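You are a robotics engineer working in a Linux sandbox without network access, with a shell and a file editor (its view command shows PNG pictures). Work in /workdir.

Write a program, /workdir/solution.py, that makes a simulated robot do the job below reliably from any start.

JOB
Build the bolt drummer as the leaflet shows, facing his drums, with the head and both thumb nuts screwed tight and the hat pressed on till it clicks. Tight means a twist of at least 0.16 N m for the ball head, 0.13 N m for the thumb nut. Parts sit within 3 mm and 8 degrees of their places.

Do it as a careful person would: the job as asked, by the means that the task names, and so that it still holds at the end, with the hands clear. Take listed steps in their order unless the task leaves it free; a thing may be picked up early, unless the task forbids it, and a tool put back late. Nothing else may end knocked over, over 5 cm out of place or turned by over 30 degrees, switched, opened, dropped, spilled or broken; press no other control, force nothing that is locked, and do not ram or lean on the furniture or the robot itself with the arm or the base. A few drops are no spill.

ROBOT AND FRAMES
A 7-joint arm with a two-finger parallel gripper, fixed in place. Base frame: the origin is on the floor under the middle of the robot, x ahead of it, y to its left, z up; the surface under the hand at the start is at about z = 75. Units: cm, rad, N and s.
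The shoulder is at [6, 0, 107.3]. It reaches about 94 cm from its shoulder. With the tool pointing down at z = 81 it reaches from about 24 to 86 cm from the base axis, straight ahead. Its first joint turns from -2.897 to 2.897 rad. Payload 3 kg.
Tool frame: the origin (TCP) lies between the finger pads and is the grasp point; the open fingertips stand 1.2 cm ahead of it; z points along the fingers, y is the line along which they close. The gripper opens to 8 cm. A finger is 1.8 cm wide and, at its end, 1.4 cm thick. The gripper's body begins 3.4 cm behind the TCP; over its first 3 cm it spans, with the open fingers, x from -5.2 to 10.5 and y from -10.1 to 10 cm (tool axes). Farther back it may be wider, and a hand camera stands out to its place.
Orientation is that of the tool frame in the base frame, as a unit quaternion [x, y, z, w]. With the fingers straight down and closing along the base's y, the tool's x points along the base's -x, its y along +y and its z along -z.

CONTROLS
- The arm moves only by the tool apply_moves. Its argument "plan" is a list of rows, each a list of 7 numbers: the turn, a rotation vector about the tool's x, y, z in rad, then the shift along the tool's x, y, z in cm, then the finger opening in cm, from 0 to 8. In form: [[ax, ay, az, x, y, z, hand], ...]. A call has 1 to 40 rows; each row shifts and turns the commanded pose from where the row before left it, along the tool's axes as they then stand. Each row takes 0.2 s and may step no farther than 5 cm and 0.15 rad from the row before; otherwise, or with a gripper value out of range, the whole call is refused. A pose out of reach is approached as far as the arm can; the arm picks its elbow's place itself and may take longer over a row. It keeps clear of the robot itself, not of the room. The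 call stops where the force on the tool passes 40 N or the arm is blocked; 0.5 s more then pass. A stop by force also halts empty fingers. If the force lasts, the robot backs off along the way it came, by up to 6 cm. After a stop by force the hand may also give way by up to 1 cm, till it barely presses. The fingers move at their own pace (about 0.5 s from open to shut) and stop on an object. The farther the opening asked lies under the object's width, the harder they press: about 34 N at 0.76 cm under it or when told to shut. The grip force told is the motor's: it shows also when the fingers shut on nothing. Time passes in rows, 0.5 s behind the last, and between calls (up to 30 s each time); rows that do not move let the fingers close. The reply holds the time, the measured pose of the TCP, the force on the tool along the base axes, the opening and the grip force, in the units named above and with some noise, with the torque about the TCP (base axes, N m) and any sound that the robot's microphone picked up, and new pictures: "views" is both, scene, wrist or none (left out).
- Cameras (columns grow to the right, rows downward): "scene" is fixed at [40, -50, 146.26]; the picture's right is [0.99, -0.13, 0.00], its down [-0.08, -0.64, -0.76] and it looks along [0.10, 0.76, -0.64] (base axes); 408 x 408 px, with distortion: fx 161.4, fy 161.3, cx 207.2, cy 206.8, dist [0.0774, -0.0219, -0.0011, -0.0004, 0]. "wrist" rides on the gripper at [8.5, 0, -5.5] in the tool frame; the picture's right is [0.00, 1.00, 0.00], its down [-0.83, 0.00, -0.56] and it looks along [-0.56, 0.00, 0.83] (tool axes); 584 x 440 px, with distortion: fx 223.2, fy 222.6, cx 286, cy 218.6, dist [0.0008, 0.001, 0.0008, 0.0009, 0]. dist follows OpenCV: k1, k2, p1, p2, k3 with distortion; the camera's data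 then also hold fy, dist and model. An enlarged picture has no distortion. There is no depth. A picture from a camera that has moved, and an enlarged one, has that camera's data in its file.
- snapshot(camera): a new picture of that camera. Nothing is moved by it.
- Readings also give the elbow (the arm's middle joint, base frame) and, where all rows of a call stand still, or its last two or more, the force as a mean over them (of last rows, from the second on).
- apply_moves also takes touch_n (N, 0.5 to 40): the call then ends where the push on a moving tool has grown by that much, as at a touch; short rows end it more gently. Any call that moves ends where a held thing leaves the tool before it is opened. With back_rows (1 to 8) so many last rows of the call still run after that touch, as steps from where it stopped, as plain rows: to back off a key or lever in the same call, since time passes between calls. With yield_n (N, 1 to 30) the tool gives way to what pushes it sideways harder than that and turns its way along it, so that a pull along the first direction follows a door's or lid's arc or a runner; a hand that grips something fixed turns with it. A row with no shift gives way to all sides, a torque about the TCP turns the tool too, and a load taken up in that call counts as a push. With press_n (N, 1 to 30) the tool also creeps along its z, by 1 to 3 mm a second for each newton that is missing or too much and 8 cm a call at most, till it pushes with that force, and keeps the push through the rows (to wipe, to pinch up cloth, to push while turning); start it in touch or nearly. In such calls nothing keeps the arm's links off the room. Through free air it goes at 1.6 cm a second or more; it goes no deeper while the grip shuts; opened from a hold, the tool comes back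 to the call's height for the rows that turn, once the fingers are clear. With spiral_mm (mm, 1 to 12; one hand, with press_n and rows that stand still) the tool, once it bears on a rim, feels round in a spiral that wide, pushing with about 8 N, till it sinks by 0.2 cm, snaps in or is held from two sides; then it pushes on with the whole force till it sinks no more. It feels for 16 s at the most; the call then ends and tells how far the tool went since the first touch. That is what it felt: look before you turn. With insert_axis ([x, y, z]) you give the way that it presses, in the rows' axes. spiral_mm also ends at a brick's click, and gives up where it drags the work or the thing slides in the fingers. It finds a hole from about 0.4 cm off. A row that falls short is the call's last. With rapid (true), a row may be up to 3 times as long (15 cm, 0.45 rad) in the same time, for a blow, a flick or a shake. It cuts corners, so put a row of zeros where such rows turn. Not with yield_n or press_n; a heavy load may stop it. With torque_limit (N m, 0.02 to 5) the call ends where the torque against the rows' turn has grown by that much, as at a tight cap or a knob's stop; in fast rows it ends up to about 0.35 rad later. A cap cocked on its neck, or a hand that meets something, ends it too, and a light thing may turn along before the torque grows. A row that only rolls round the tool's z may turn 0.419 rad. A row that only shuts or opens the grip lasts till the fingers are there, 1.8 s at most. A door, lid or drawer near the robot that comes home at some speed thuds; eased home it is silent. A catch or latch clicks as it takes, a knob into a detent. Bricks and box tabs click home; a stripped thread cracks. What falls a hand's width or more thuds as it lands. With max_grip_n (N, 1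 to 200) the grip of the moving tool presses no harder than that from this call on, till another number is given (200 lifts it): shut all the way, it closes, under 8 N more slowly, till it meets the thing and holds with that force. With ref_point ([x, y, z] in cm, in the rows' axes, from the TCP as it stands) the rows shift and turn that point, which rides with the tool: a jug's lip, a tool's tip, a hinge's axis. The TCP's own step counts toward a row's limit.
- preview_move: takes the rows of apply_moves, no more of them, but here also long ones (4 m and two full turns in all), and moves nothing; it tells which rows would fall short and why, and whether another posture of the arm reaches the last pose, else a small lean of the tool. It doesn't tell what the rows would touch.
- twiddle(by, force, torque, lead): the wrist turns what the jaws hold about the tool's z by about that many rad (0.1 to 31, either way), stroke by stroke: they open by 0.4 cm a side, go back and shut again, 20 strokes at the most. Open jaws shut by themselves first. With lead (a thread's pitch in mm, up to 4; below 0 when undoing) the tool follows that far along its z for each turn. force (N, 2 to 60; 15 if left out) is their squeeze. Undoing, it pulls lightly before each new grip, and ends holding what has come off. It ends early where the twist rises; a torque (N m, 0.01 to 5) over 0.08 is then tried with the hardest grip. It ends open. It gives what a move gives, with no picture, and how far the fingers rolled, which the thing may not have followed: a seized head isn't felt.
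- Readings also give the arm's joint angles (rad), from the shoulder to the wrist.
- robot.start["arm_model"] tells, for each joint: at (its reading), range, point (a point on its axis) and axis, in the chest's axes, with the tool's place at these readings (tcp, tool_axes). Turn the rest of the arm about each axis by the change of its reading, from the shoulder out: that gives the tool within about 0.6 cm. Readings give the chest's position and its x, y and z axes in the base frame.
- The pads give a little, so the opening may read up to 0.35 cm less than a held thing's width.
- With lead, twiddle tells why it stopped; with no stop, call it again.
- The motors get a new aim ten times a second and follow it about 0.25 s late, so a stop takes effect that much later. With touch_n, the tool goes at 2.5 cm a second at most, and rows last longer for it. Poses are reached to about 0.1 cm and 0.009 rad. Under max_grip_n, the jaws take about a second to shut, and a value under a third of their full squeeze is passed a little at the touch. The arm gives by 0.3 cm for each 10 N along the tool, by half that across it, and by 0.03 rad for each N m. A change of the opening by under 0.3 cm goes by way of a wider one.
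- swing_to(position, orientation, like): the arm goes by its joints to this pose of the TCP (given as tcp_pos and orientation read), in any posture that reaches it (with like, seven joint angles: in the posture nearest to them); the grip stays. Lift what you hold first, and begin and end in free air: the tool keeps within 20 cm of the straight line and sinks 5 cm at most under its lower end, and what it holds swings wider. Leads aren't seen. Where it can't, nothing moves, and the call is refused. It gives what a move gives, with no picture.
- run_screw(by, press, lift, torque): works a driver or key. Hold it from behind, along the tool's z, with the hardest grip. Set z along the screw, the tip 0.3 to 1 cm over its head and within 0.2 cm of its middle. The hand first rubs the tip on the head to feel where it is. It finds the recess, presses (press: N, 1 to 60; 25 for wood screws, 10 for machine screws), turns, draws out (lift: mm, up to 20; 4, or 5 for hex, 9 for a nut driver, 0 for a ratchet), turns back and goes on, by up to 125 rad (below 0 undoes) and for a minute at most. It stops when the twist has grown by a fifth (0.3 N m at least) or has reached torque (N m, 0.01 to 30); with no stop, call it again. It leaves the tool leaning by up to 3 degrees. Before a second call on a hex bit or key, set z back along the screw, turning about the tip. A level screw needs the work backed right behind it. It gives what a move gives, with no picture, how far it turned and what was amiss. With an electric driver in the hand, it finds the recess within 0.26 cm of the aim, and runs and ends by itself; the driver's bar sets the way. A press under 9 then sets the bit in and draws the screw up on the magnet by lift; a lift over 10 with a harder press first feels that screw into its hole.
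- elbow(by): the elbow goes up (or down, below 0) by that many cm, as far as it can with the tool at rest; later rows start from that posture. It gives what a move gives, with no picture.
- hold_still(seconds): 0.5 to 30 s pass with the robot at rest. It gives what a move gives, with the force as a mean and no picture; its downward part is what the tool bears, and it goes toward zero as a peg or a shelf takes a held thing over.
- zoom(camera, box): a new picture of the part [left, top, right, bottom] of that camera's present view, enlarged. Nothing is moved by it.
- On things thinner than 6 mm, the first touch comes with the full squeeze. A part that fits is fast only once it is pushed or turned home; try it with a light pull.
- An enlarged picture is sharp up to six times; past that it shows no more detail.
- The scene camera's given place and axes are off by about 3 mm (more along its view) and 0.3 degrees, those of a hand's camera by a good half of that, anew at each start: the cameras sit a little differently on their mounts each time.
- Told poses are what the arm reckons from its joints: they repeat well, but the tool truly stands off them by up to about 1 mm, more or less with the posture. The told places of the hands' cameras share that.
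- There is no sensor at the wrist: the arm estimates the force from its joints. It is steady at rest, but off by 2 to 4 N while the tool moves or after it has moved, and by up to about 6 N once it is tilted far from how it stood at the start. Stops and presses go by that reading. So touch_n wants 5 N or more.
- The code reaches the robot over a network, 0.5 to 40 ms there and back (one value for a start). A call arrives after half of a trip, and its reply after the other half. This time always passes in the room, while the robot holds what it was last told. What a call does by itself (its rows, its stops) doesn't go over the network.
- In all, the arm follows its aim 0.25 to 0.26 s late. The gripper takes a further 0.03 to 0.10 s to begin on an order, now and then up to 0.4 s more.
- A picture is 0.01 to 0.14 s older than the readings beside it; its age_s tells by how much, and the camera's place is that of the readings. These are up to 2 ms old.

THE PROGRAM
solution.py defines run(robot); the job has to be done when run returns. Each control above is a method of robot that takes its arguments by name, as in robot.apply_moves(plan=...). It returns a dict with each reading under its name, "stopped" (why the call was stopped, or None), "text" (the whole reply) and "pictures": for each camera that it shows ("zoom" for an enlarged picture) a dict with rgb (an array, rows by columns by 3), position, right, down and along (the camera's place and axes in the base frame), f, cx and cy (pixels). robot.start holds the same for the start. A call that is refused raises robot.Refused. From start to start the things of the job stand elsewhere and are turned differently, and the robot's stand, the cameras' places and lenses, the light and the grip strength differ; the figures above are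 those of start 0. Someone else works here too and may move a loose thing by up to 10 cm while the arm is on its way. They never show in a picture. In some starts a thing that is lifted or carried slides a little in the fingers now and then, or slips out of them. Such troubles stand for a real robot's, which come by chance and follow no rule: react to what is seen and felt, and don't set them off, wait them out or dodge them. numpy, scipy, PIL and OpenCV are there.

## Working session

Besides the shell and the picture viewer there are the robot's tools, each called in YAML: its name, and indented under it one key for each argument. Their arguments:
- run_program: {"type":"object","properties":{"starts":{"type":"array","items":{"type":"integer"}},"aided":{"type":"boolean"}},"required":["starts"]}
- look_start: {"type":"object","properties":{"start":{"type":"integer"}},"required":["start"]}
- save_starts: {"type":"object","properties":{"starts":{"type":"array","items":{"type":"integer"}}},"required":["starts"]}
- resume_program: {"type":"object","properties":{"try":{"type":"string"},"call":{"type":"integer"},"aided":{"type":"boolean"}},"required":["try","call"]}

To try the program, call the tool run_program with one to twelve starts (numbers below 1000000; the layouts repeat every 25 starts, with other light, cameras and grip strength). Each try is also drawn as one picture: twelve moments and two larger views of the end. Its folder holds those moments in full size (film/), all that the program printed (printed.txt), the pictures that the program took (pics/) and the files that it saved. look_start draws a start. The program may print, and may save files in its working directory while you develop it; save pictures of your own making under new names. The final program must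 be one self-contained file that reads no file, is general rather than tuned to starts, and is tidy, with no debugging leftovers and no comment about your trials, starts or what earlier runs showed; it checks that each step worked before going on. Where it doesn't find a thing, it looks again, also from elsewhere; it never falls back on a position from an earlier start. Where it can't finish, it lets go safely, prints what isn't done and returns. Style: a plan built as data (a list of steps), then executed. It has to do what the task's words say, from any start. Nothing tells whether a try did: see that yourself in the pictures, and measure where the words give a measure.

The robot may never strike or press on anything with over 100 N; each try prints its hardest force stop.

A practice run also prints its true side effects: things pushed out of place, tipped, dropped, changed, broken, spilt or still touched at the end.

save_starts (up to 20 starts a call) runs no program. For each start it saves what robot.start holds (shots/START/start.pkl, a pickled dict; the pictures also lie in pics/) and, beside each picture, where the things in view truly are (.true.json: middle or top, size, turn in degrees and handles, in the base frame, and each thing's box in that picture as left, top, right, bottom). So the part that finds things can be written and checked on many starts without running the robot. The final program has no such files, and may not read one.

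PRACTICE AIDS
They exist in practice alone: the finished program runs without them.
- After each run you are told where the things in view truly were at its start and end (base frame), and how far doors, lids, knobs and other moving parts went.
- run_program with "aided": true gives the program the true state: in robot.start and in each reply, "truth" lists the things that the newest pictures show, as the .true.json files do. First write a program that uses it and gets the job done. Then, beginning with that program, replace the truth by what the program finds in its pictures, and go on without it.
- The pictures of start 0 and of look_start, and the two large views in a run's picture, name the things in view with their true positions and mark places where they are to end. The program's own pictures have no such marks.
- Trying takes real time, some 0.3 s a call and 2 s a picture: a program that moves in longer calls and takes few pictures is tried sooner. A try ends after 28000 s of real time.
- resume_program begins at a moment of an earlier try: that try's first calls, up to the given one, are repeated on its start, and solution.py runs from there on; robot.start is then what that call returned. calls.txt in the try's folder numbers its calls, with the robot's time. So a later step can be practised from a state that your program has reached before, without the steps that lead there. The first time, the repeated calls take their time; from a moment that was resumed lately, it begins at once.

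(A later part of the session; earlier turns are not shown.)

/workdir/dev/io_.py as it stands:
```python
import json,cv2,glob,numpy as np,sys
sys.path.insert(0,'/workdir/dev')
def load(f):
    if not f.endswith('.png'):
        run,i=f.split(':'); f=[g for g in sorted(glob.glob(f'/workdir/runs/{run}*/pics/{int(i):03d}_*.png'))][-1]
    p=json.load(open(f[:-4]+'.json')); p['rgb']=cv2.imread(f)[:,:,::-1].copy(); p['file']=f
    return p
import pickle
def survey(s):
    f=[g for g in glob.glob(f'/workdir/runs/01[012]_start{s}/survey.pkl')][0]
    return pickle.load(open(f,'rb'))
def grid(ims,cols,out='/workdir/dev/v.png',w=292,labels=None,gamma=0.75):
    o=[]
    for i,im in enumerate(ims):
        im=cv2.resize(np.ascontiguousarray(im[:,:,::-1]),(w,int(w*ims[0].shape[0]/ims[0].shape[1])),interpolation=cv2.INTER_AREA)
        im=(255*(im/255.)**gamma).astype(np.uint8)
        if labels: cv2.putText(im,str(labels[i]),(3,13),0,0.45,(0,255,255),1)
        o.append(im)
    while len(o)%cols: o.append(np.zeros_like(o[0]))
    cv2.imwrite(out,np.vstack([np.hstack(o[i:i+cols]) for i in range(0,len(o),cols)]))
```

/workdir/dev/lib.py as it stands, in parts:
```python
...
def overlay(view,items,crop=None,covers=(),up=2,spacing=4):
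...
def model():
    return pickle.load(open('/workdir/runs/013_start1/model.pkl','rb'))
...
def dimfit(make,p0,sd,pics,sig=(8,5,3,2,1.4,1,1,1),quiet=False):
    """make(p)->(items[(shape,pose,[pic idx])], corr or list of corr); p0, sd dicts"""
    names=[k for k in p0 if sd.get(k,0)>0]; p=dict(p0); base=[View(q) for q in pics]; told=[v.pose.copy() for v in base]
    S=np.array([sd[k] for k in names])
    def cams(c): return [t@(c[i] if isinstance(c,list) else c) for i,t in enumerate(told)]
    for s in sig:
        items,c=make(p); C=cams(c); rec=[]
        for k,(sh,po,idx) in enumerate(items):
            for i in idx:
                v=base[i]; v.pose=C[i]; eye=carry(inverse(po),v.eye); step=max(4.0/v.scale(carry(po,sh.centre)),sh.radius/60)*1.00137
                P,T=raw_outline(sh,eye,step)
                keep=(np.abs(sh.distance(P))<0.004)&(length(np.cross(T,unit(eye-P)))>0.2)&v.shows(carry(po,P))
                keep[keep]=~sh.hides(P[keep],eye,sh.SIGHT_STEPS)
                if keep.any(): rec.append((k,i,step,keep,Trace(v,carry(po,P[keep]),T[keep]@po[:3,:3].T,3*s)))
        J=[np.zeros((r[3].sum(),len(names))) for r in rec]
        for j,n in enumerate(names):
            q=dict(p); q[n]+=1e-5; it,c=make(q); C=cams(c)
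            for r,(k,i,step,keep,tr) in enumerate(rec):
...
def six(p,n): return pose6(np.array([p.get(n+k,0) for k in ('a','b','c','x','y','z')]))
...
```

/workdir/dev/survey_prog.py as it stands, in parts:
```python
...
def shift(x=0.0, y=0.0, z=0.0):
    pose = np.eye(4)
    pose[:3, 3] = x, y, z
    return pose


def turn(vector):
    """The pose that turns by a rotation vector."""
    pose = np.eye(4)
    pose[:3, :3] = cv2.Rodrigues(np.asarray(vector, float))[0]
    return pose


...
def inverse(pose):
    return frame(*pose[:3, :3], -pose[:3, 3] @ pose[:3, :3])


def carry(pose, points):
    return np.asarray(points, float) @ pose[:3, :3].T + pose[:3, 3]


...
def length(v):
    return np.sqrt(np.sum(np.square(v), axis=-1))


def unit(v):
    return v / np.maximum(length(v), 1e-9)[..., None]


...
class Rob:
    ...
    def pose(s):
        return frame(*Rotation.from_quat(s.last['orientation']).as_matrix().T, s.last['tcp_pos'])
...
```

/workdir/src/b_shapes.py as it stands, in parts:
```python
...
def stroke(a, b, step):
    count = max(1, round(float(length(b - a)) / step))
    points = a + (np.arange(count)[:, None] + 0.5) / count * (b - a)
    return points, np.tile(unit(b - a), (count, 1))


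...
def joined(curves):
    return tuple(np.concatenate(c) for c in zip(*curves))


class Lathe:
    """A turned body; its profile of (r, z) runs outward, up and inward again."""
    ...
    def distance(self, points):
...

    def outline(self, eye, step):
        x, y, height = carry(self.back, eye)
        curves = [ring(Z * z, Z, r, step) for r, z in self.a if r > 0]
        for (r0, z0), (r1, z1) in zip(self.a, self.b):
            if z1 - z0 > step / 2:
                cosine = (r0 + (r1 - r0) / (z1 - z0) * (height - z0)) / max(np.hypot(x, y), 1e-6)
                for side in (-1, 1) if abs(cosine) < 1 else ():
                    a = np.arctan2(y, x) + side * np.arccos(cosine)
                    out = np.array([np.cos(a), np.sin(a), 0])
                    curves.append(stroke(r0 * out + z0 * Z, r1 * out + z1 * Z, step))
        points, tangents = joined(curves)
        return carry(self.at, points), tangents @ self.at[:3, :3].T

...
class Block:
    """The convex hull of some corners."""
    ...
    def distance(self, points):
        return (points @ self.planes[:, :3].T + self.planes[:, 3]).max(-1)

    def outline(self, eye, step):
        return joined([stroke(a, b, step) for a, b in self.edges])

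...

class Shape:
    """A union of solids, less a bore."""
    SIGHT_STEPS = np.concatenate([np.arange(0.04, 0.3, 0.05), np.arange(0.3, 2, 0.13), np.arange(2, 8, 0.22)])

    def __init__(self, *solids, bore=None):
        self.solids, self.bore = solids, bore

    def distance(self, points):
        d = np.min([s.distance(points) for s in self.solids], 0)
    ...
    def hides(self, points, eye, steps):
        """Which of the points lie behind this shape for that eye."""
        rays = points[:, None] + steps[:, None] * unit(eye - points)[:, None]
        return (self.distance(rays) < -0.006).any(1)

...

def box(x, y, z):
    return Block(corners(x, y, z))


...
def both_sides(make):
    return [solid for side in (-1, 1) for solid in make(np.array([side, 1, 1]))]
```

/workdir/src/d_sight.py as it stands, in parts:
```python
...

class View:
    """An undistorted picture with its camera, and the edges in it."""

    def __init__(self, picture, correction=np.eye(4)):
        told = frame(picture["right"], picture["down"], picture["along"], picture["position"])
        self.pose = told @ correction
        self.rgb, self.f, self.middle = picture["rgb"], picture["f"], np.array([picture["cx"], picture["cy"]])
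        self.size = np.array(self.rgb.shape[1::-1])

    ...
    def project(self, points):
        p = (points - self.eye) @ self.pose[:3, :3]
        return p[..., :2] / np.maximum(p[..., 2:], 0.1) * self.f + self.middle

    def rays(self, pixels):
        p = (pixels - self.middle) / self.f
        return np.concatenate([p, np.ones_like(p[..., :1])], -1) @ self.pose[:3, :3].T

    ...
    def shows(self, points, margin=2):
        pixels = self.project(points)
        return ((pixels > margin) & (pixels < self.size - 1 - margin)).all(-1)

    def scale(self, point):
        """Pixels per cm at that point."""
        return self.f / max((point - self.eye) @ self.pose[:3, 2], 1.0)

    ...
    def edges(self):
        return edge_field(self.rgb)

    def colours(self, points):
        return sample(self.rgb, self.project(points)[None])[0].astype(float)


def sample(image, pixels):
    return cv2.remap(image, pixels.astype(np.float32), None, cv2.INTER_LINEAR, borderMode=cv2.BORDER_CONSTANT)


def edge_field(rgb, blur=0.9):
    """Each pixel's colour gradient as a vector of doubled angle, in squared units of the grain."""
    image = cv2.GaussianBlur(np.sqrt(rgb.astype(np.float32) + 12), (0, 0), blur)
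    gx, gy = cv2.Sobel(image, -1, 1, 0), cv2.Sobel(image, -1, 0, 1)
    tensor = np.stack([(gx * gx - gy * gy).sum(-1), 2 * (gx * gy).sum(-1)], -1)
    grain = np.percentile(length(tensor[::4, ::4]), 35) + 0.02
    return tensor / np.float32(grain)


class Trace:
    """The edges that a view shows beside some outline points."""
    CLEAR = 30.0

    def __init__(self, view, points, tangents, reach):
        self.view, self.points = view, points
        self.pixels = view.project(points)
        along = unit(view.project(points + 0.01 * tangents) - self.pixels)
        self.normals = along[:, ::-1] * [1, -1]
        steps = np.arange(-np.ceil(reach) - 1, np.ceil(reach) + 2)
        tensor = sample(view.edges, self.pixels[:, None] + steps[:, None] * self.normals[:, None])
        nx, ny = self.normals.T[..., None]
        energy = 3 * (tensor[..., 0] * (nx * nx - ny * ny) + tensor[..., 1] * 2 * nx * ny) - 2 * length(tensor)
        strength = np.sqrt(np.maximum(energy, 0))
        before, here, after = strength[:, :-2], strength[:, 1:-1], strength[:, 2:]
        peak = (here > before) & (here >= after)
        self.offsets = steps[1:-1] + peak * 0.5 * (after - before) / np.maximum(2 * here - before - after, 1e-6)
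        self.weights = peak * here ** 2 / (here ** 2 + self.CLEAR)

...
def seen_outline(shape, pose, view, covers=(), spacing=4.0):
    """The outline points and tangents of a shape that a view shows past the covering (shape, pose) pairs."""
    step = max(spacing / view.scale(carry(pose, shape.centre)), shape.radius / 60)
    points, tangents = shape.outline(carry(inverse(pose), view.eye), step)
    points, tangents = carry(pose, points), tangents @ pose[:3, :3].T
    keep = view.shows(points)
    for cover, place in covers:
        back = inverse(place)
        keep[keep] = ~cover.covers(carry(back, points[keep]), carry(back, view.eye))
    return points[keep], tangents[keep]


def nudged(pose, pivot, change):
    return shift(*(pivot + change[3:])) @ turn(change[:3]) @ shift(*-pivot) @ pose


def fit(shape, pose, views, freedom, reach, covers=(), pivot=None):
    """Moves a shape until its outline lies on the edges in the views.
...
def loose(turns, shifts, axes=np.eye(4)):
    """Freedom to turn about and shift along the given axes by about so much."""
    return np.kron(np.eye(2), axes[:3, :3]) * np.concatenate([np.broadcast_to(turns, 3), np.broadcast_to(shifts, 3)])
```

View /workdir/dev/v.png

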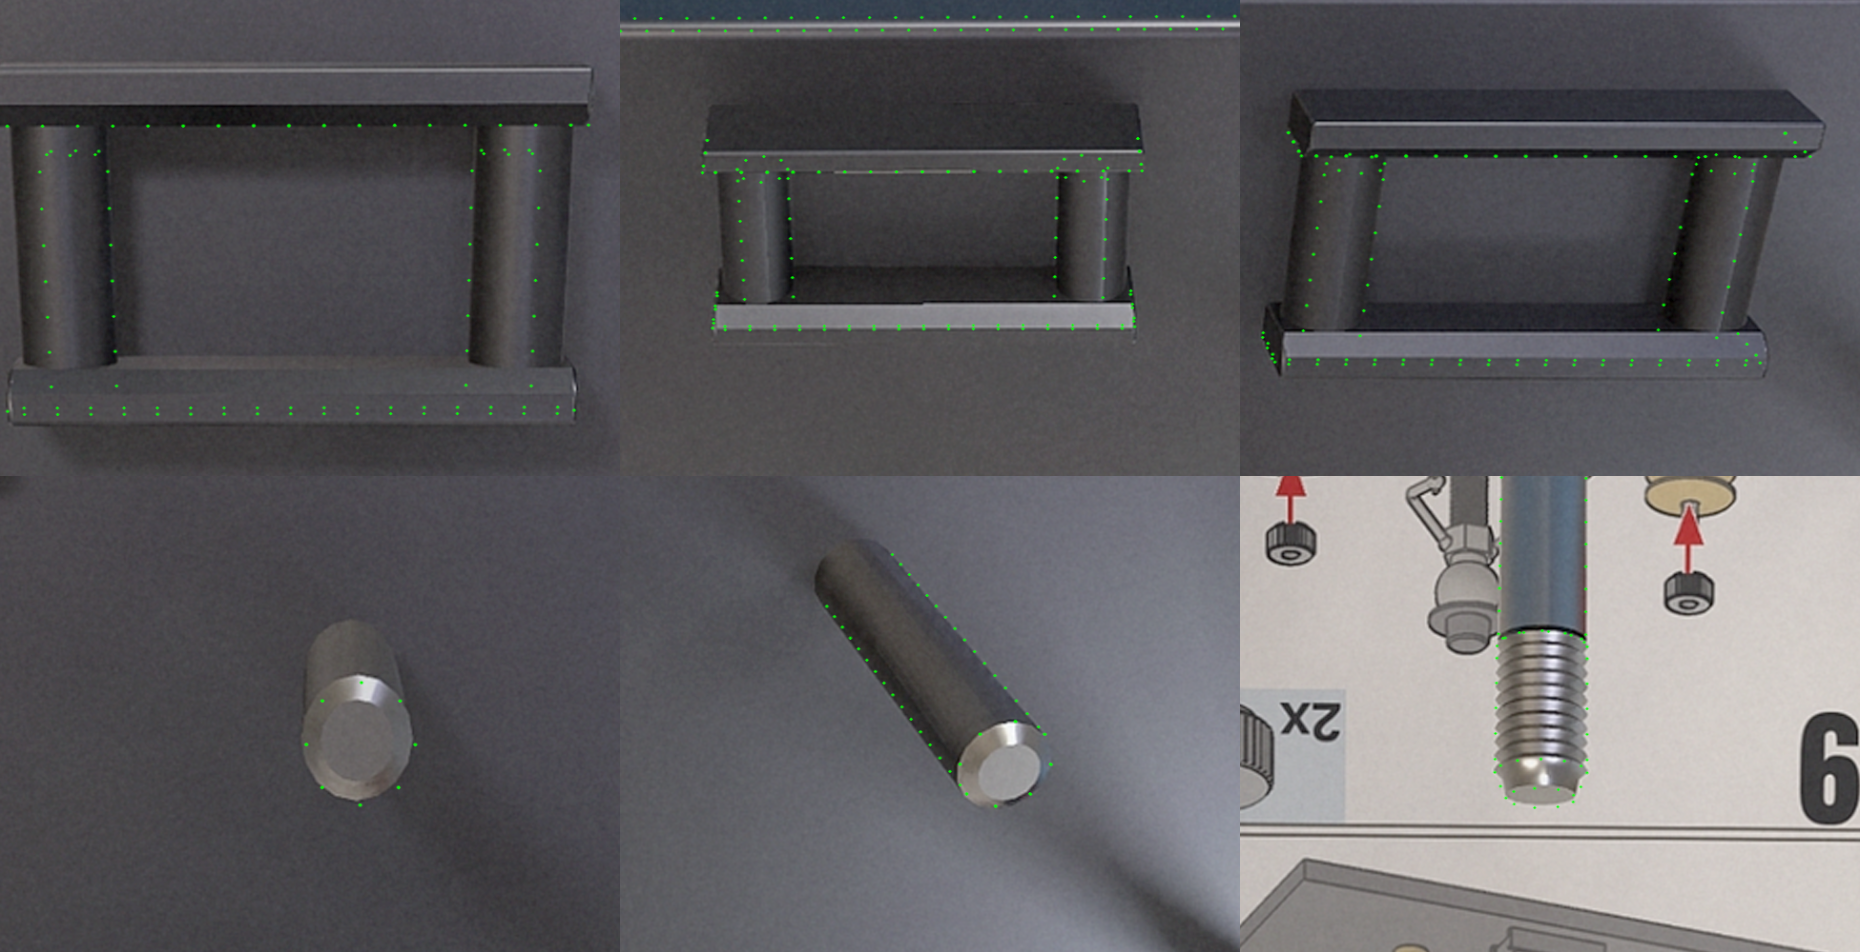

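```bash
cd /workdir && python3 - <<'E'
s=open('src/b_shapes.py').read()
a=s.index("    def outline(self, eye, step):\n        points, tangents = joined([s.outline(eye, step) for s in self.solids +")
b=s.index("def box(")
s=s[:a]+'''    def outline(self, eye, step, wanted=None):
        points, tangents = joined([s.outline(eye, step) for s in self.solids + ((self.bore,) if self.bore else ())])
        keep = length(np.cross(tangents, unit(eye - points))) > 0.2
        if wanted:
            keep &= wanted(points)
        keep[keep] = np.abs(self.distance(points[keep])) < 0.004
        keep[keep] = ~self.hides(points[keep], eye, self.SIGHT_STEPS[self.SIGHT_STEPS < 2 * self.radius])
        return points[keep], tangents[keep]


'''+s[b:]
open('src/b_shapes.py','w').write(s)
s=open('src/d_sight.py').read()
s=s.replace('''    step = max(spacing / view.scale(carry(pose, shape.centre)), shape.radius / 60)
    points, tangents = shape.outline(carry(inverse(pose), view.eye), step)
    points, tangents = carry(pose, points), tangents @ pose[:3, :3].T
    keep = view.shows(points)
''','''    step = spacing / view.scale(carry(pose, shape.centre))
    points, tangents = shape.outline(carry(inverse(pose), view.eye), step, lambda p: view.shows(carry(pose, p)))
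    points, tangents = carry(pose, points), tangents @ pose[:3, :3].T
    keep = np.ones(len(points), bool)
''')
open('src/d_sight.py','w').write(s)
s=open('dev/lib.py').read()
s=s.replace("step=max(4.0/v.scale(carry(po,sh.centre)),sh.radius/60)*1.00137","step=4.0/v.scale(carry(po,sh.centre))*1.00137")
open('dev/lib.py','w').write(s)
E
cat > /tmp/a.py <<'E'
exec(open('/workdir/dev/lib.py').read())
m=model(); P=m['pics']; B=m['B']
q=pickle.load(open('/tmp/pl2.pkl','rb')); C=six(q,'C'); B=B@six(q,'B')
p0=dict(kw=1.8,kv=.7,g=.66,w=.98,kz=77.35,ch=.2,cw=.15,ru=1.43,rr=.3,rz=76.9,pz=80.2,bp=.1,hp=.1,rp=.29)
sd={k:0.05 for k in p0}
def shape(p):
    g=p.get
    return Shape(box((-10,10),(-1,11),(75.6,76.6)),*[Block([(x,g('kv')+s*y,z) for x in (-g('kw'),g('kw')) for y,z in ((g('g'),76.6),(g('w'),76.6),(g('w'),g('kz')),(g('g')+g('cw'),g('kz')),(g('g'),g('kz')-g('ch')))]) for s in (-1,1)],
      *[Lathe((0,-.2),(g('rr'),-.2),(g('rr'),1.6),(0,1.6),at=shift(s*g('ru'),0,g('rz'))@turn(-X*np.pi/2)) for s in (-1,1)],
      *[Lathe((0,76.6),(g('rp'),76.6),(g('rp'),g('pz')-g('hp')),(g('rp')-g('bp'),g('pz')),(0,g('pz')),at=shift(s*4.2,3)) for s in (-1,1)])
idx=[5,7,9,11,13,15,17,19,21,23,31,32,33,34,35,36,37,38,39]
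def make(p): return [(shape(p),B,range(len(idx)))],C
p,V=dimfit(make,p0,sd,[P[i][1] for i in idx],sig=(3,2,1.4,1,1))
grid([overlay(V[i],[(shape(p),B)],spacing=5)[200:700,250:900] for i in (-3,-2,-1)],3,w=620)
grid([cv2.resize(P[i][1]['rgb'],None,fx=1.5,fy=1.5) for i in (0,1,2,4)],2,w=876,out='dev/v2.png')
E
python3 /tmp/a.py
```

```text
support 0.473 kw=1.795 kv=0.706 g=0.662 w=0.939 kz=77.435 ch=0.188 cw=0.118 ru=1.431 rr=0.298 rz=76.932 pz=80.202 bp=0.091 hp=0.122 rp=0.284
```

View /workdir/dev/v.png

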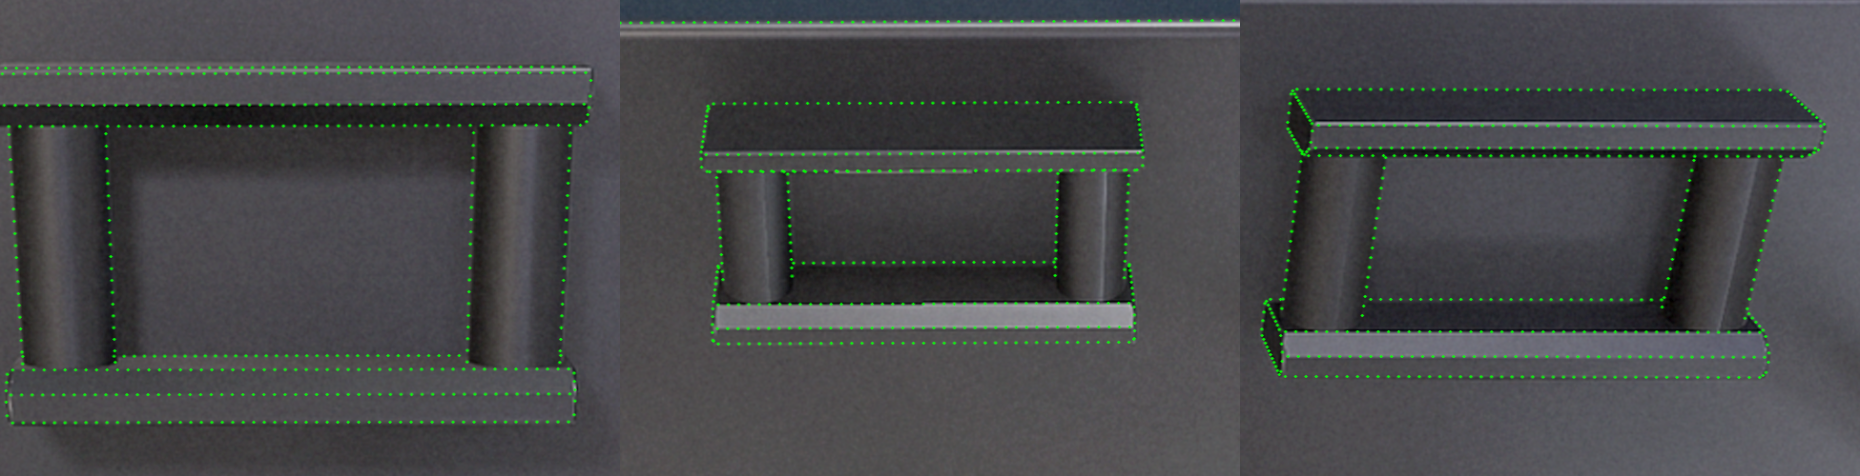

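View /workdir/dev/v2.png

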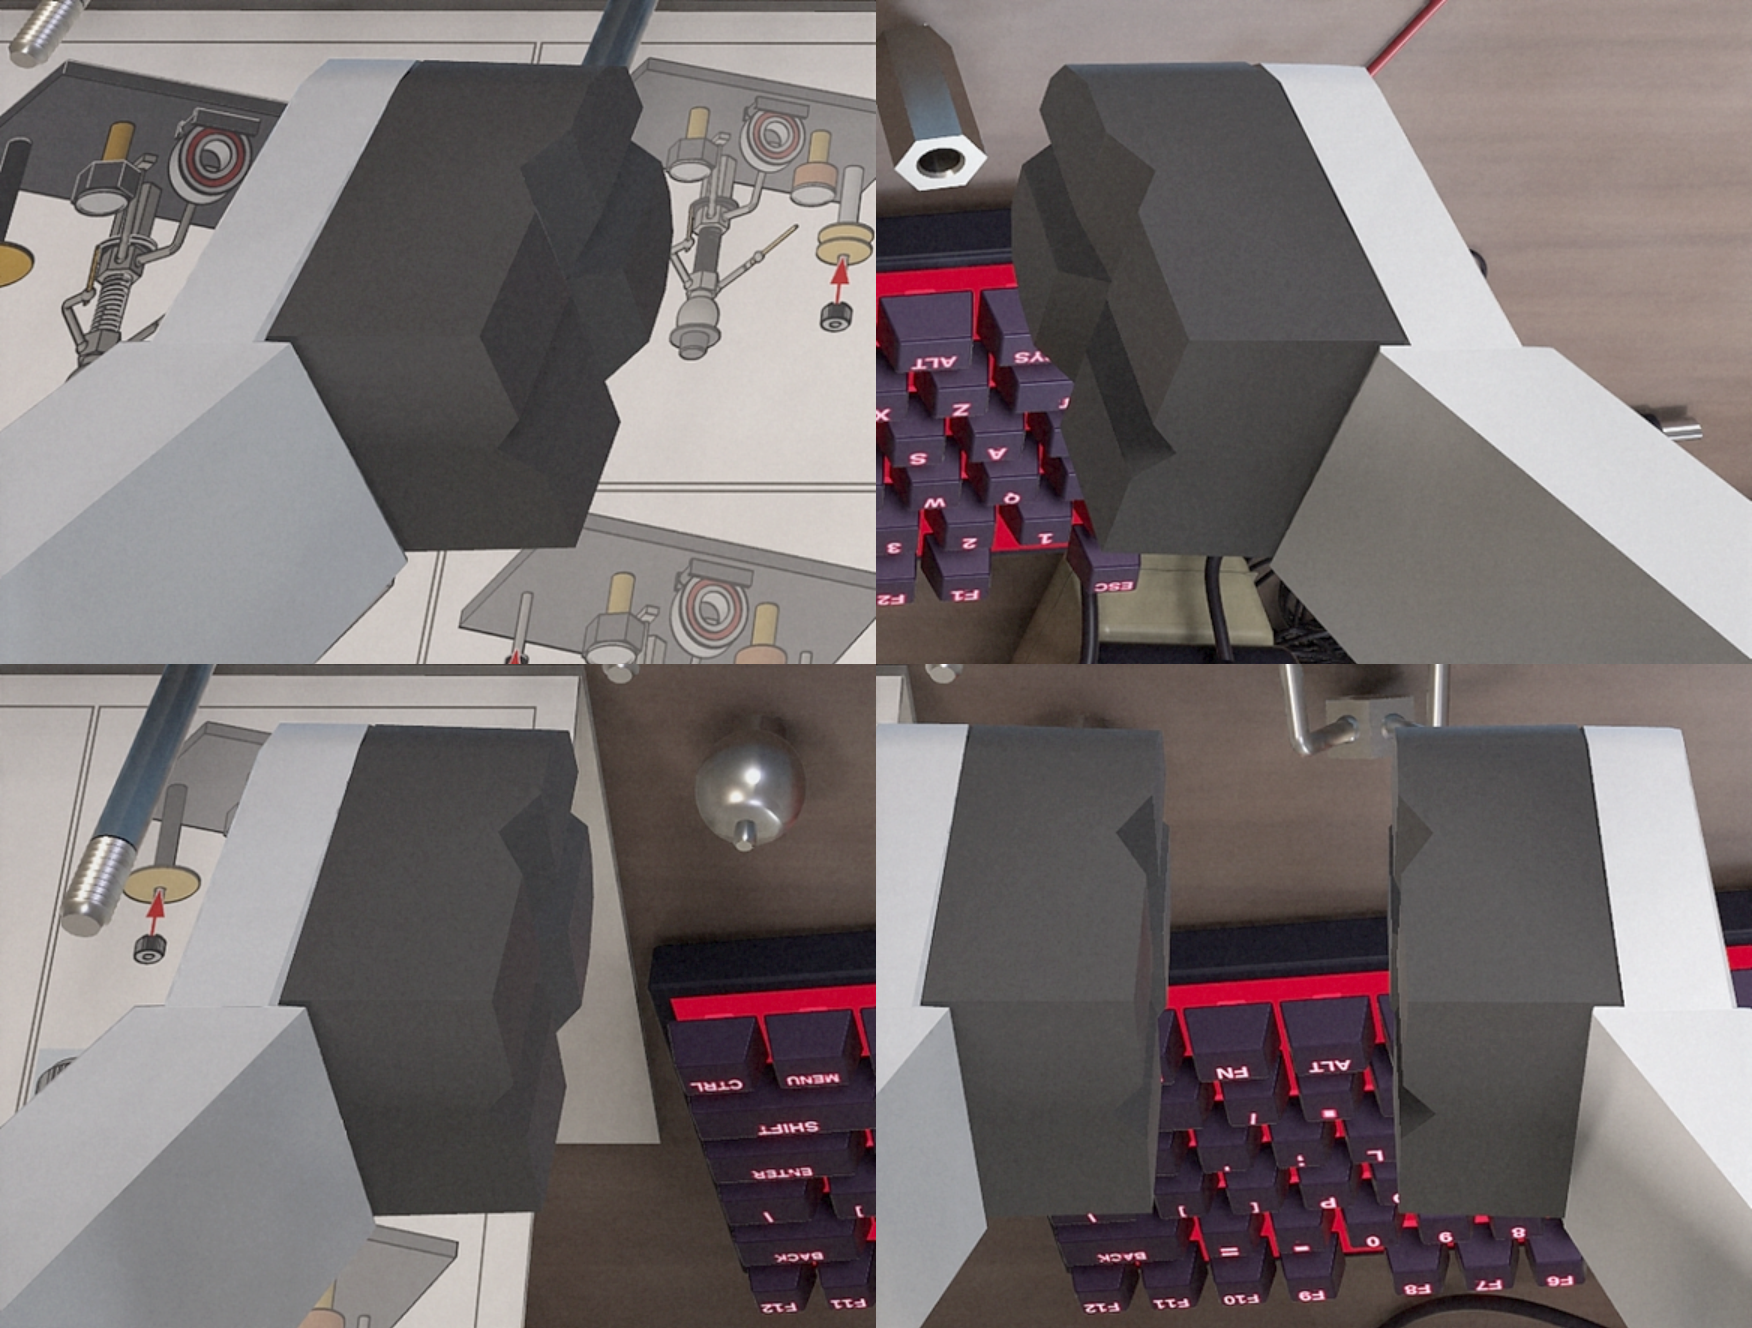

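```bash
cd /workdir && python3 - <<'E'
s=open('src/b_shapes.py').read()
s=s.replace('''class Shape:''','''class Wire:
    """A line through some points that shows as an edge from every side."""

    def __init__(self, *points):
        self.points = np.array(points, float)

    def distance(self, points):
        return np.zeros(points.shape[:-1])

    def outline(self, eye, step):
        return joined([stroke(a, b, step) for a, b in zip(self.points, self.points[1:])])

    def skin(self, step):
        return self.points


class Shape:''')
open('src/b_shapes.py','w').write(s)
E
cat > /tmp/a.py <<'E'
exec(open('/workdir/dev/lib.py').read())
from scipy.optimize import least_squares
m=model(); P=m['pics']
q=pickle.load(open('/tmp/pl2.pkl','rb')); C=six(q,'C')
obs=[(0,-1,[(418,61),(266,340),(292,343),(406,551),(577,547)]),(1,1,[(381,64),(533,345),(504,347),(396,557),(231,552)]),(2,-1,[(370,62),(279,337),(305,343),(371,551),(533,548)]),
(4,-1,[(93,64),(45,338),(73,344),(108,550),(276,549)]),(4,1,[(707,64),(747,342),(718,344),(690,553),(525,550)])]
def res(x):
    r=[]
    for i,s,uv in obs:
        pts=(x.reshape(-1,3)+[0,P[i][3]/2,0])*[1,s,1]
        r.append(View(P[i][1],C).project(carry(P[i][2],pts))-((np.array(uv)+.5)*2/3-.5))
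    return np.ravel(r)
o=least_squares(res,np.zeros(15)); print(o.x.reshape(-1,3),o.fun.std(),[p[3] for p in P[:5]]); print(o.fun.reshape(5,-1).round(1))
print(m['mount'])
for s in range(6): print(survey(s)['mount'][:3].ravel(), survey(s)['start']['f'],survey(s)['fingers'][0][1])
E
python3 /tmp/a.py
```

```text
[[ 0.792  0.964  0.935]
 [ 0.908  0.941 -0.686]
 [ 0.907  0.815 -0.704]
 [-0.839  0.823 -0.689]
 [-0.849  0.019 -0.668]] 1.4127040086388962 [8.0, 8.0, 4.0, 4.0, 1.2]
[[ 0.9  1.9 -1.9  0.6 -1.4  1.2 -0.9  1.1 -3.7  1.6]
 [ 1.7 -0.6 -2.3 -1.9 -1.1 -0.7  0.2 -1.2 -1.9 -0. ]
 [ 1.3  0.6 -0.2  1.8  0.9  0.3  2.3  0.2  4.8  0.1]
 [ 0.5 -0.8 -0.5  1.1 -0.4 -0.4  0.1  0.9 -1.8 -0.5]
 [ 0.9 -1.  -0.3 -1.6  0.2 -0.4  1.3 -1.   1.1 -1.1]]
[[-0.001 -0.827 -0.562  8.54 ]
 [ 1.    -0.    -0.001 -0.02 ]
 [ 0.    -0.562  0.827 -5.57 ]
 [ 0.     0.     0.     1.   ]]
[-0.001 -0.827 -0.562  8.52   1.    -0.001 -0.001  0.02   0.    -0.562  0.827 -5.56 ] 223.2 7.99
[-0.001 -0.827 -0.562  8.54   1.    -0.    -0.001 -0.02   0.    -0.562  0.827 -5.57 ] 223.2 8.0
[ 0.    -0.826 -0.563  8.528  1.     0.     0.     0.01   0.    -0.563  0.826 -5.574] 223.2 7.99
[ 0.001 -0.828 -0.561  8.53   1.     0.001  0.    -0.01   0.    -0.561  0.828 -5.54 ] 223.2 8.0
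[-0.001 -0.827 -0.562  8.51   1.    -0.001 -0.001  0.027  0.001 -0.562  0.827 -5.54 ] 223.2 8.0
[ 0.    -0.828 -0.561  8.54   1.     0.    -0.    -0.009  0.    -0.561  0.828 -5.56 ] 223.2 7.99
```

```bash
cd /workdir && cat > /tmp/a.py <<'E'
exec(open('/workdir/dev/lib.py').read())
m=model(); P=m['pics']
q=pickle.load(open('/tmp/pl2.pkl','rb')); C=six(q,'C')
p0=dict(ay=.964,az=.7,ax=.89,by=.94,bx=.89,bz=-.68,cy=.815,dx=-.86,dy=.823,dz=-.68,tx=.8,tz=.96,fz=-.7,fy=1.3)
sd={k:0.03 for k in p0}; sd.update(az=0,ax=0.01,bx=0.01,dx=0.01,fy=0,tz=0)
def shape(p,w):
    g=p.get
    def f(s):
        o=np.array([0,w/2,0])
        W=lambda *a: Wire(*[(np.array(x)+o)*s for x in a])
        return [W((g('ax'),g('ay'),g('az')),(g('bx'),g('by'),g('bz'))),W((g('bx'),g('by'),g('bz')),(g('bx'),g('cy'),g('bz'))),W((g('bx'),g('cy'),g('bz')),(g('dx'),g('dy'),g('dz')),(g('dx'),0.1,g('dz'))),W((g('tx'),.1,g('tz')),(g('tx'),1.3,g('tz')))]
    return Shape(*both_sides(f))
def make(p): return [(shape(p,P[i][3]),P[i][2],[i]) for i in range(5)],C
p,V=dimfit(make,p0,sd,[P[i][1] for i in range(5)],sig=(3,2,1.4,1,1))
grid([overlay(V[i],[(shape(p,P[i][3]),P[i][2])],spacing=6) for i in (0,1,4)],3,w=620)
pickle.dump(p,open('/tmp/fg.pkl','wb'))
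for s in range(25):
    d=survey(s); F=d['fingers']; V=[View(f[0]) for f in F]; T=F[0][2]; cam=V[0].pose
    T2,su=fit(shape(p,8.0),T,V,loose(.003,.25,cam),0.7,pivot=V[0].eye)
    C=inverse(cam)@T@inverse(T2)@cam
    print(s,round(su,2),C[:3,3],cv2.Rodrigues(C[:3,:3])[0].ravel()*1000,F[0][1])
E
python3 /tmp/a.py
```

```text
support 0.498 ay=0.953 ax=0.904 by=0.951 bx=0.908 bz=-0.754 cy=0.791 dx=-0.884 dy=0.824 dz=-0.664 tx=0.764 fz=-0.700(±0.03)
0 0.46 [-0.09  -0.113 -0.   ] [ 2.576  0.676 -0.466] 7.99
1 0.21 [ 0.111  0.412 -0.14 ] [0.153 0.256 0.773] 8.0
2 0.45 [ 0.09   0.121 -0.185] [-0.018  0.667  0.481] 7.99
3 0.4 [ 0.053  0.186 -0.207] [1.492 0.99  0.85 ] 8.0
4 0.45 [-0.047 -0.128  0.31 ] [-0.629 -0.517  0.091] 8.0
5 0.34 [-0.06   0.111  0.084] [0.703 0.392 0.512] 7.99
6 0.44 [0.053 0.086 0.181] [ 0.88   0.641 -0.899] 7.99
7 0.41 [ 0.096 -0.039 -0.001] [-0.379 -0.466 -0.023] 8.0
8 0.44 [-0.054 -0.054 -0.037] [ 1.679 -0.565  0.498] 8.0
9 0.43 [-0.075 -0.08   0.312] [-0.009  0.334  0.392] 8.01
10 0.38 [ 0.11  -0.034  0.09 ] [1.366 1.023 0.532] 8.01
11 0.43 [-0.089  0.    -0.131] [-0.384  0.548 -0.745] 8.0
12 0.43 [-0.001  0.084 -0.395] [1.222 0.756 0.11 ] 8.0
13 0.42 [ 0.178  0.031 -0.035] [2.519 0.64  0.354] 7.99
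14 0.41 [-0.018  0.183 -0.116] [ 0.094 -0.004  0.468] 7.99
15 0.42 [-0.133  0.065 -0.113] [2.047 0.243 0.413] 8.01
16 0.45 [-0.076 -0.036  0.174] [ 0.128 -0.192 -0.634] 7.99
17 0.4 [-0.001 -0.016 -0.086] [0.925 1.241 0.431] 8.01
18 0.45 [-0.281  0.067 -0.017] [-0.171 -0.577 -0.833] 8.0
19 0.45 [ 0.008  0.13  -0.115] [ 0.758 -0.2    0.564] 8.0
20 0.41 [-0.067  0.217 -0.378] [-0.258  0.565  0.885] 8.01
21 0.32 [ 0.149 -0.04   0.254] [1.356 0.94  0.818] 8.01
22 0.42 [-0.025 -0.069 -0.17 ] [ 2.431  0.801 -0.239] 8.01
23 0.44 [-0.138  0.076 -0.117] [2.337 0.165 0.862] 7.99
24 0.45 [-0.095 -0.044  0.139] [ 3.181 -0.057  0.009] 8.0
```

View /workdir/dev/v.png

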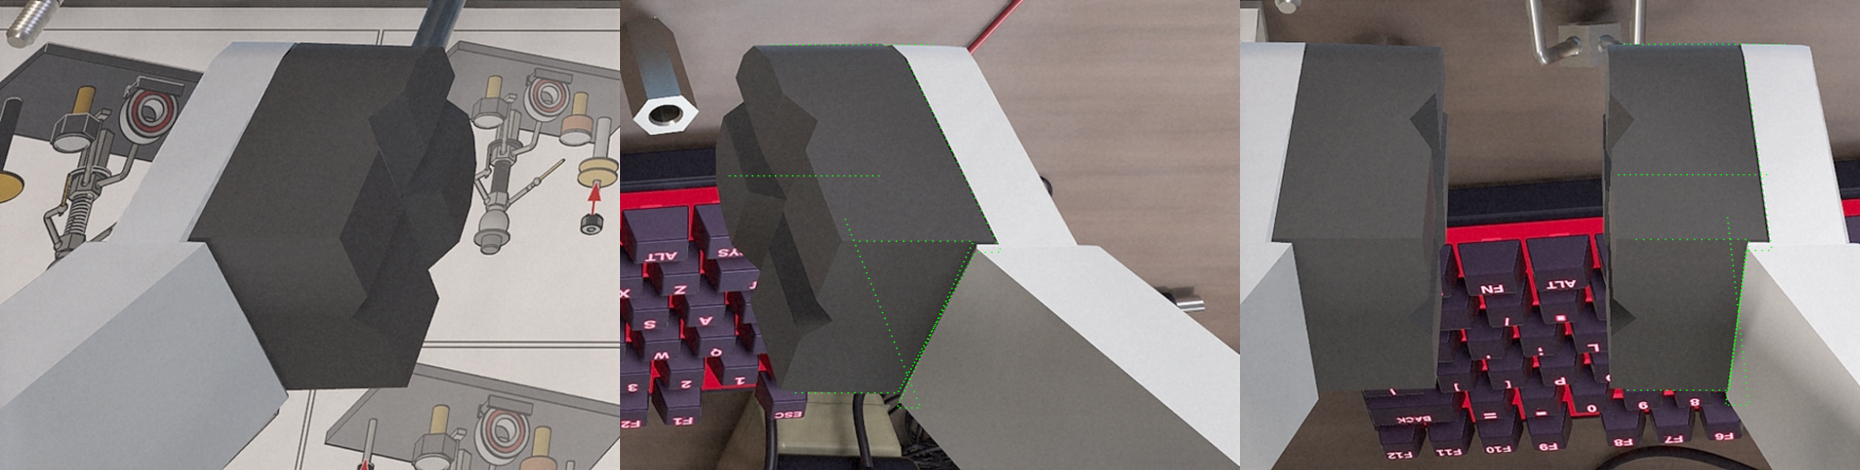

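```bash
cd /workdir && python3 - <<'E'
s=open('src/d_sight.py').read()
s=s.replace('''    def colours(self''','''    def bearing(self, sigma):
        """The way that clear edges run about each pixel."""
        soft = cv2.GaussianBlur(self.edges / (length(self.edges) + CLEAR)[..., None], (0, 0), sigma)
        return soft * np.float32(np.hypot(sigma, 1.5) / 1.5)

    def colours(self''')
s=s.replace('''    CLEAR = 30.0
''','').replace('self.CLEAR','CLEAR').replace('''class View:''','''CLEAR = 30.0  # an edge with this many times the energy of the grain counts half


class View:''')
s=s.replace('''        self.pixels = view.project(points)
        along = unit(view.project(points + 0.01 * tangents) - self.pixels)
        self.normals = along[:, ::-1] * [1, -1]
''','''        self.pixels, self.normals = view.project(points), view.normals(points, tangents)
''').replace('''    def rays(self''','''    def normals(self, points, tangents):
        return unit(self.project(points + 0.01 * tangents) - self.project(points))[..., ::-1] * [1, -1]

    def rays(self''')
s=s.replace('''        nx, ny = self.normals.T[..., None]
        energy = 3 * (tensor[..., 0] * (nx * nx - ny * ny) + tensor[..., 1] * 2 * nx * ny) - 2 * length(tensor)
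''','''        energy = 3 * (tensor * doubled(self.normals)[:, None]).sum(-1) - 2 * length(tensor)
''').replace('''def edge_field''','''def doubled(normals):
    x, y = normals[..., 0], normals[..., 1]
    return np.stack([x * x - y * y, 2 * x * y], -1)


def edge_field''')
s=s.replace('''def nudged(''','''def sweep(shape, pose, views, spans, step):
    """The pose, shifted on a grid along the rows of spans, whose outline meets the most edges."""
    grids = [np.linspace(-1, 1, 1 + 2 * int(np.ceil(length(span) / step))) for span in spans]
    offsets = np.stack(np.meshgrid(*grids), -1).reshape(-1, len(spans)) @ spans
    total = np.zeros(len(offsets))
    for view in views:
        points, tangents = seen_outline(shape, pose, view, spacing=10)
        if len(points):
            bearing = view.bearing(0.6 * step * view.scale(points.mean(0)))
            met = sample(bearing, view.project(points + offsets[:, None])) * doubled(view.normals(points, tangents))
            total += np.clip(met.sum(-1), -0.2, 1).sum(1)
    return shift(*offsets[total.argmax()]) @ pose


def nudged(''')
open('src/d_sight.py','w').write(s)
s=open('/tmp/a.py').read()
s=s.replace("(np.array(x)+o)*s for","(np.array(x)+o)*s[[1,0,2]] for")
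s=s.replace("T2,su=fit(shape(p,8.0),T,V,loose(.003,.25,cam),0.7,pivot=V[0].eye)","sh=shape(p,8.0); T2=sweep(sh,T,V,cam[:3,:3].T*[[.5],[.5],[.8]],0.08); T2,su=fit(sh,T2,V,loose(.002,.25,cam),0.1,pivot=V[0].eye)")
s=s.replace("(g('ax'),g('ay'),g('az')),(g('bx'),g('by'),g('bz'))","(g('ax'),g('ay'),g('az')),(g('bx'),g('by'),-0.6)").replace("W((g('bx'),g('by'),g('bz')),(g('bx'),g('cy'),g('bz')))","W((g('bx'),1.35,g('fz')),(g('bx'),1.0,g('fz')))").replace("W((g('bx'),g('cy'),g('bz')),(g('dx'),g('dy'),g('dz')),(g('dx'),0.1,g('dz')))","W((.8,g('cy'),g('bz')),(-.8,g('dy'),g('bz'))),W((g('dx'),.75,g('dz')),(g('dx'),0.1,g('dz')))").replace("dz=-.68","dz=-.68").replace("az=0,","az=0,bz=0.01,")
open('/tmp/a.py','w').write(s)
E
time python3 /tmp/a.py
```

```text
support 0.679 ay=0.953 ax=0.902 by=0.949 bx=0.901 bz=-0.712 cy=0.811 dx=-0.860 dy=0.811 dz=-0.671 tx=0.765 fz=-0.706
0 0.75 [-0.094 -0.141 -0.006] [0.952 0.33  0.872] 7.99
1 0.74 [ 0.144 -0.141 -0.479] [ 0.051  0.241 -1.558] 8.0
2 0.72 [ 0.077  0.096 -0.197] [-0.004  2.163  4.396] 7.99
3 0.7 [ 0.04   0.147 -0.217] [0.092 2.306 4.597] 8.0
4 0.75 [-0.059 -0.13   0.328] [-0.397  1.622  1.451] 8.0
5 0.69 [-0.067  0.086  0.096] [-0.257  2.123  3.613] 7.99
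6 0.74 [0.065 0.098 0.197] [ 0.648 -0.707 -2.994] 7.99
7 0.72 [ 0.082 -0.031  0.002] [-0.741 -0.005 -2.393] 8.0
8 0.72 [-0.065 -0.054 -0.042] [ 0.919 -1.158 -1.958] 8.0
9 0.72 [-0.085 -0.101  0.312] [-0.07   1.906  3.721] 8.01
10 0.7 [ 0.11  -0.056  0.105] [0.095 1.844 2.66 ] 8.01
11 0.75 [-0.09  -0.008 -0.14 ] [-0.53   0.083 -0.061] 8.0
12 0.72 [ 0.02   0.096 -0.342] [ 0.389  0.885 -1.022] 8.0
13 0.71 [ 0.192  0.03  -0.005] [ 1.4    0.064 -0.384] 7.99
14 0.72 [-0.019  0.182 -0.095] [-0.275  0.928  0.683] 7.99
15 0.74 [-0.138  0.047 -0.111] [0.857 0.514 1.1  ] 8.01
16 0.75 [-0.088 -0.039  0.167] [ 0.18  -0.066 -0.829] 7.99
17 0.72 [ 0.001 -0.042 -0.077] [0.051 2.056 3.719] 8.01
18 0.75 [-0.282  0.083 -0.008] [-0.044 -1.01  -3.332] 8.0
19 0.72 [ 0.01   0.132 -0.085] [0.43  0.748 0.783] 8.0
20 0.77 [-0.129  0.169 -0.465] [0.07  2.016 3.396] 8.01
21 0.65 [ 0.146 -0.05   0.273] [0.535 2.211 1.963] 8.01
22 0.72 [-0.012 -0.073 -0.139] [ 0.873  0.488 -1.175] 8.01
23 0.73 [-0.156  0.03  -0.118] [0.67  2.356 5.438] 7.99
24 0.72 [-0.094 -0.047  0.159] [ 1.706 -0.38  -1.845] 8.0
real	0m6.392s
user	0m3.886s
sys	0m0.458s
```

View /workdir/dev/v.png

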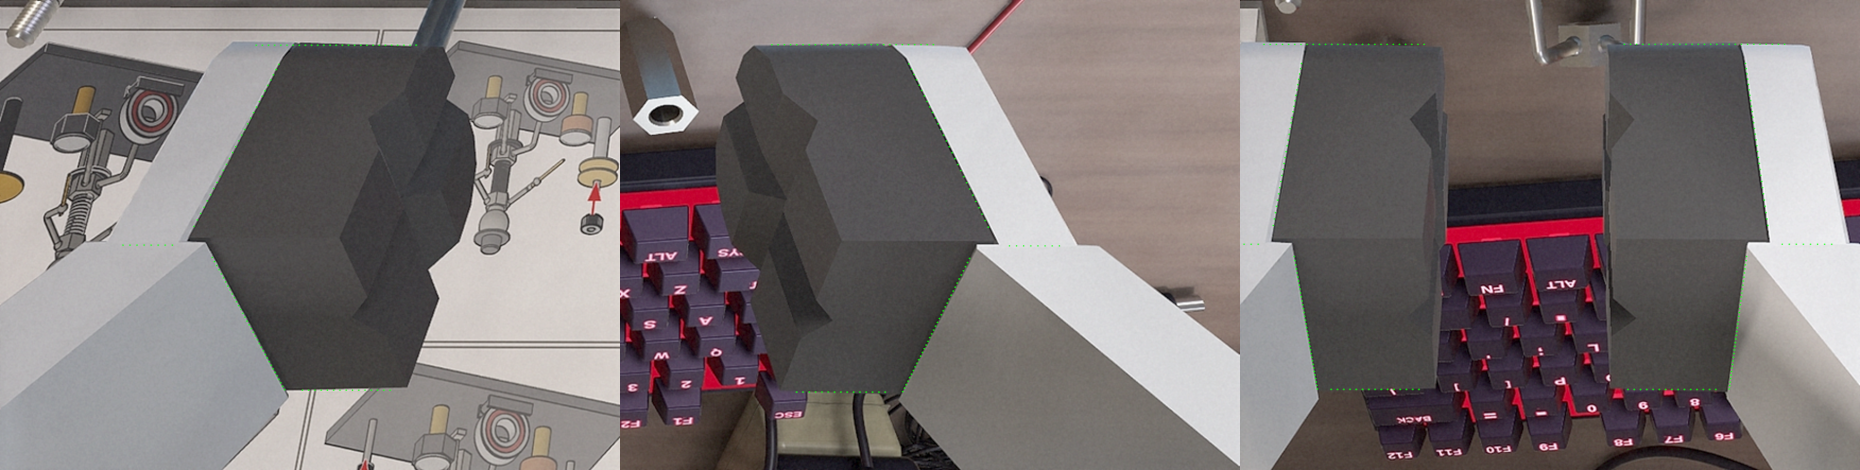

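```bash
cd /workdir
cat > /tmp/a.py <<'E'
exec(open('/workdir/dev/lib.py').read())
m=model(); P=m['pics']
names=[P[i][0] for i in range(40,108,4)]; print(names)
sel=[i+k for i in range(40,108,4) if P[i][0] not in('leg','arm') for k in (0,1)]
grid([P[i][1]['rgb'][20:420,92:492] for i in sel],6,w=320,labels=[f'{i} {P[i][0]}' for i in sel])
E
python3 /tmp/a.py
```

```text
['long nut', 'head', 'leg', 'tall', 'scym', 'lcym', 'six', 'felt', 'copper', 'brass', 'bearing', 'hat', 'thumb', 'arm', 'steel', 'spring', 'washer']
```

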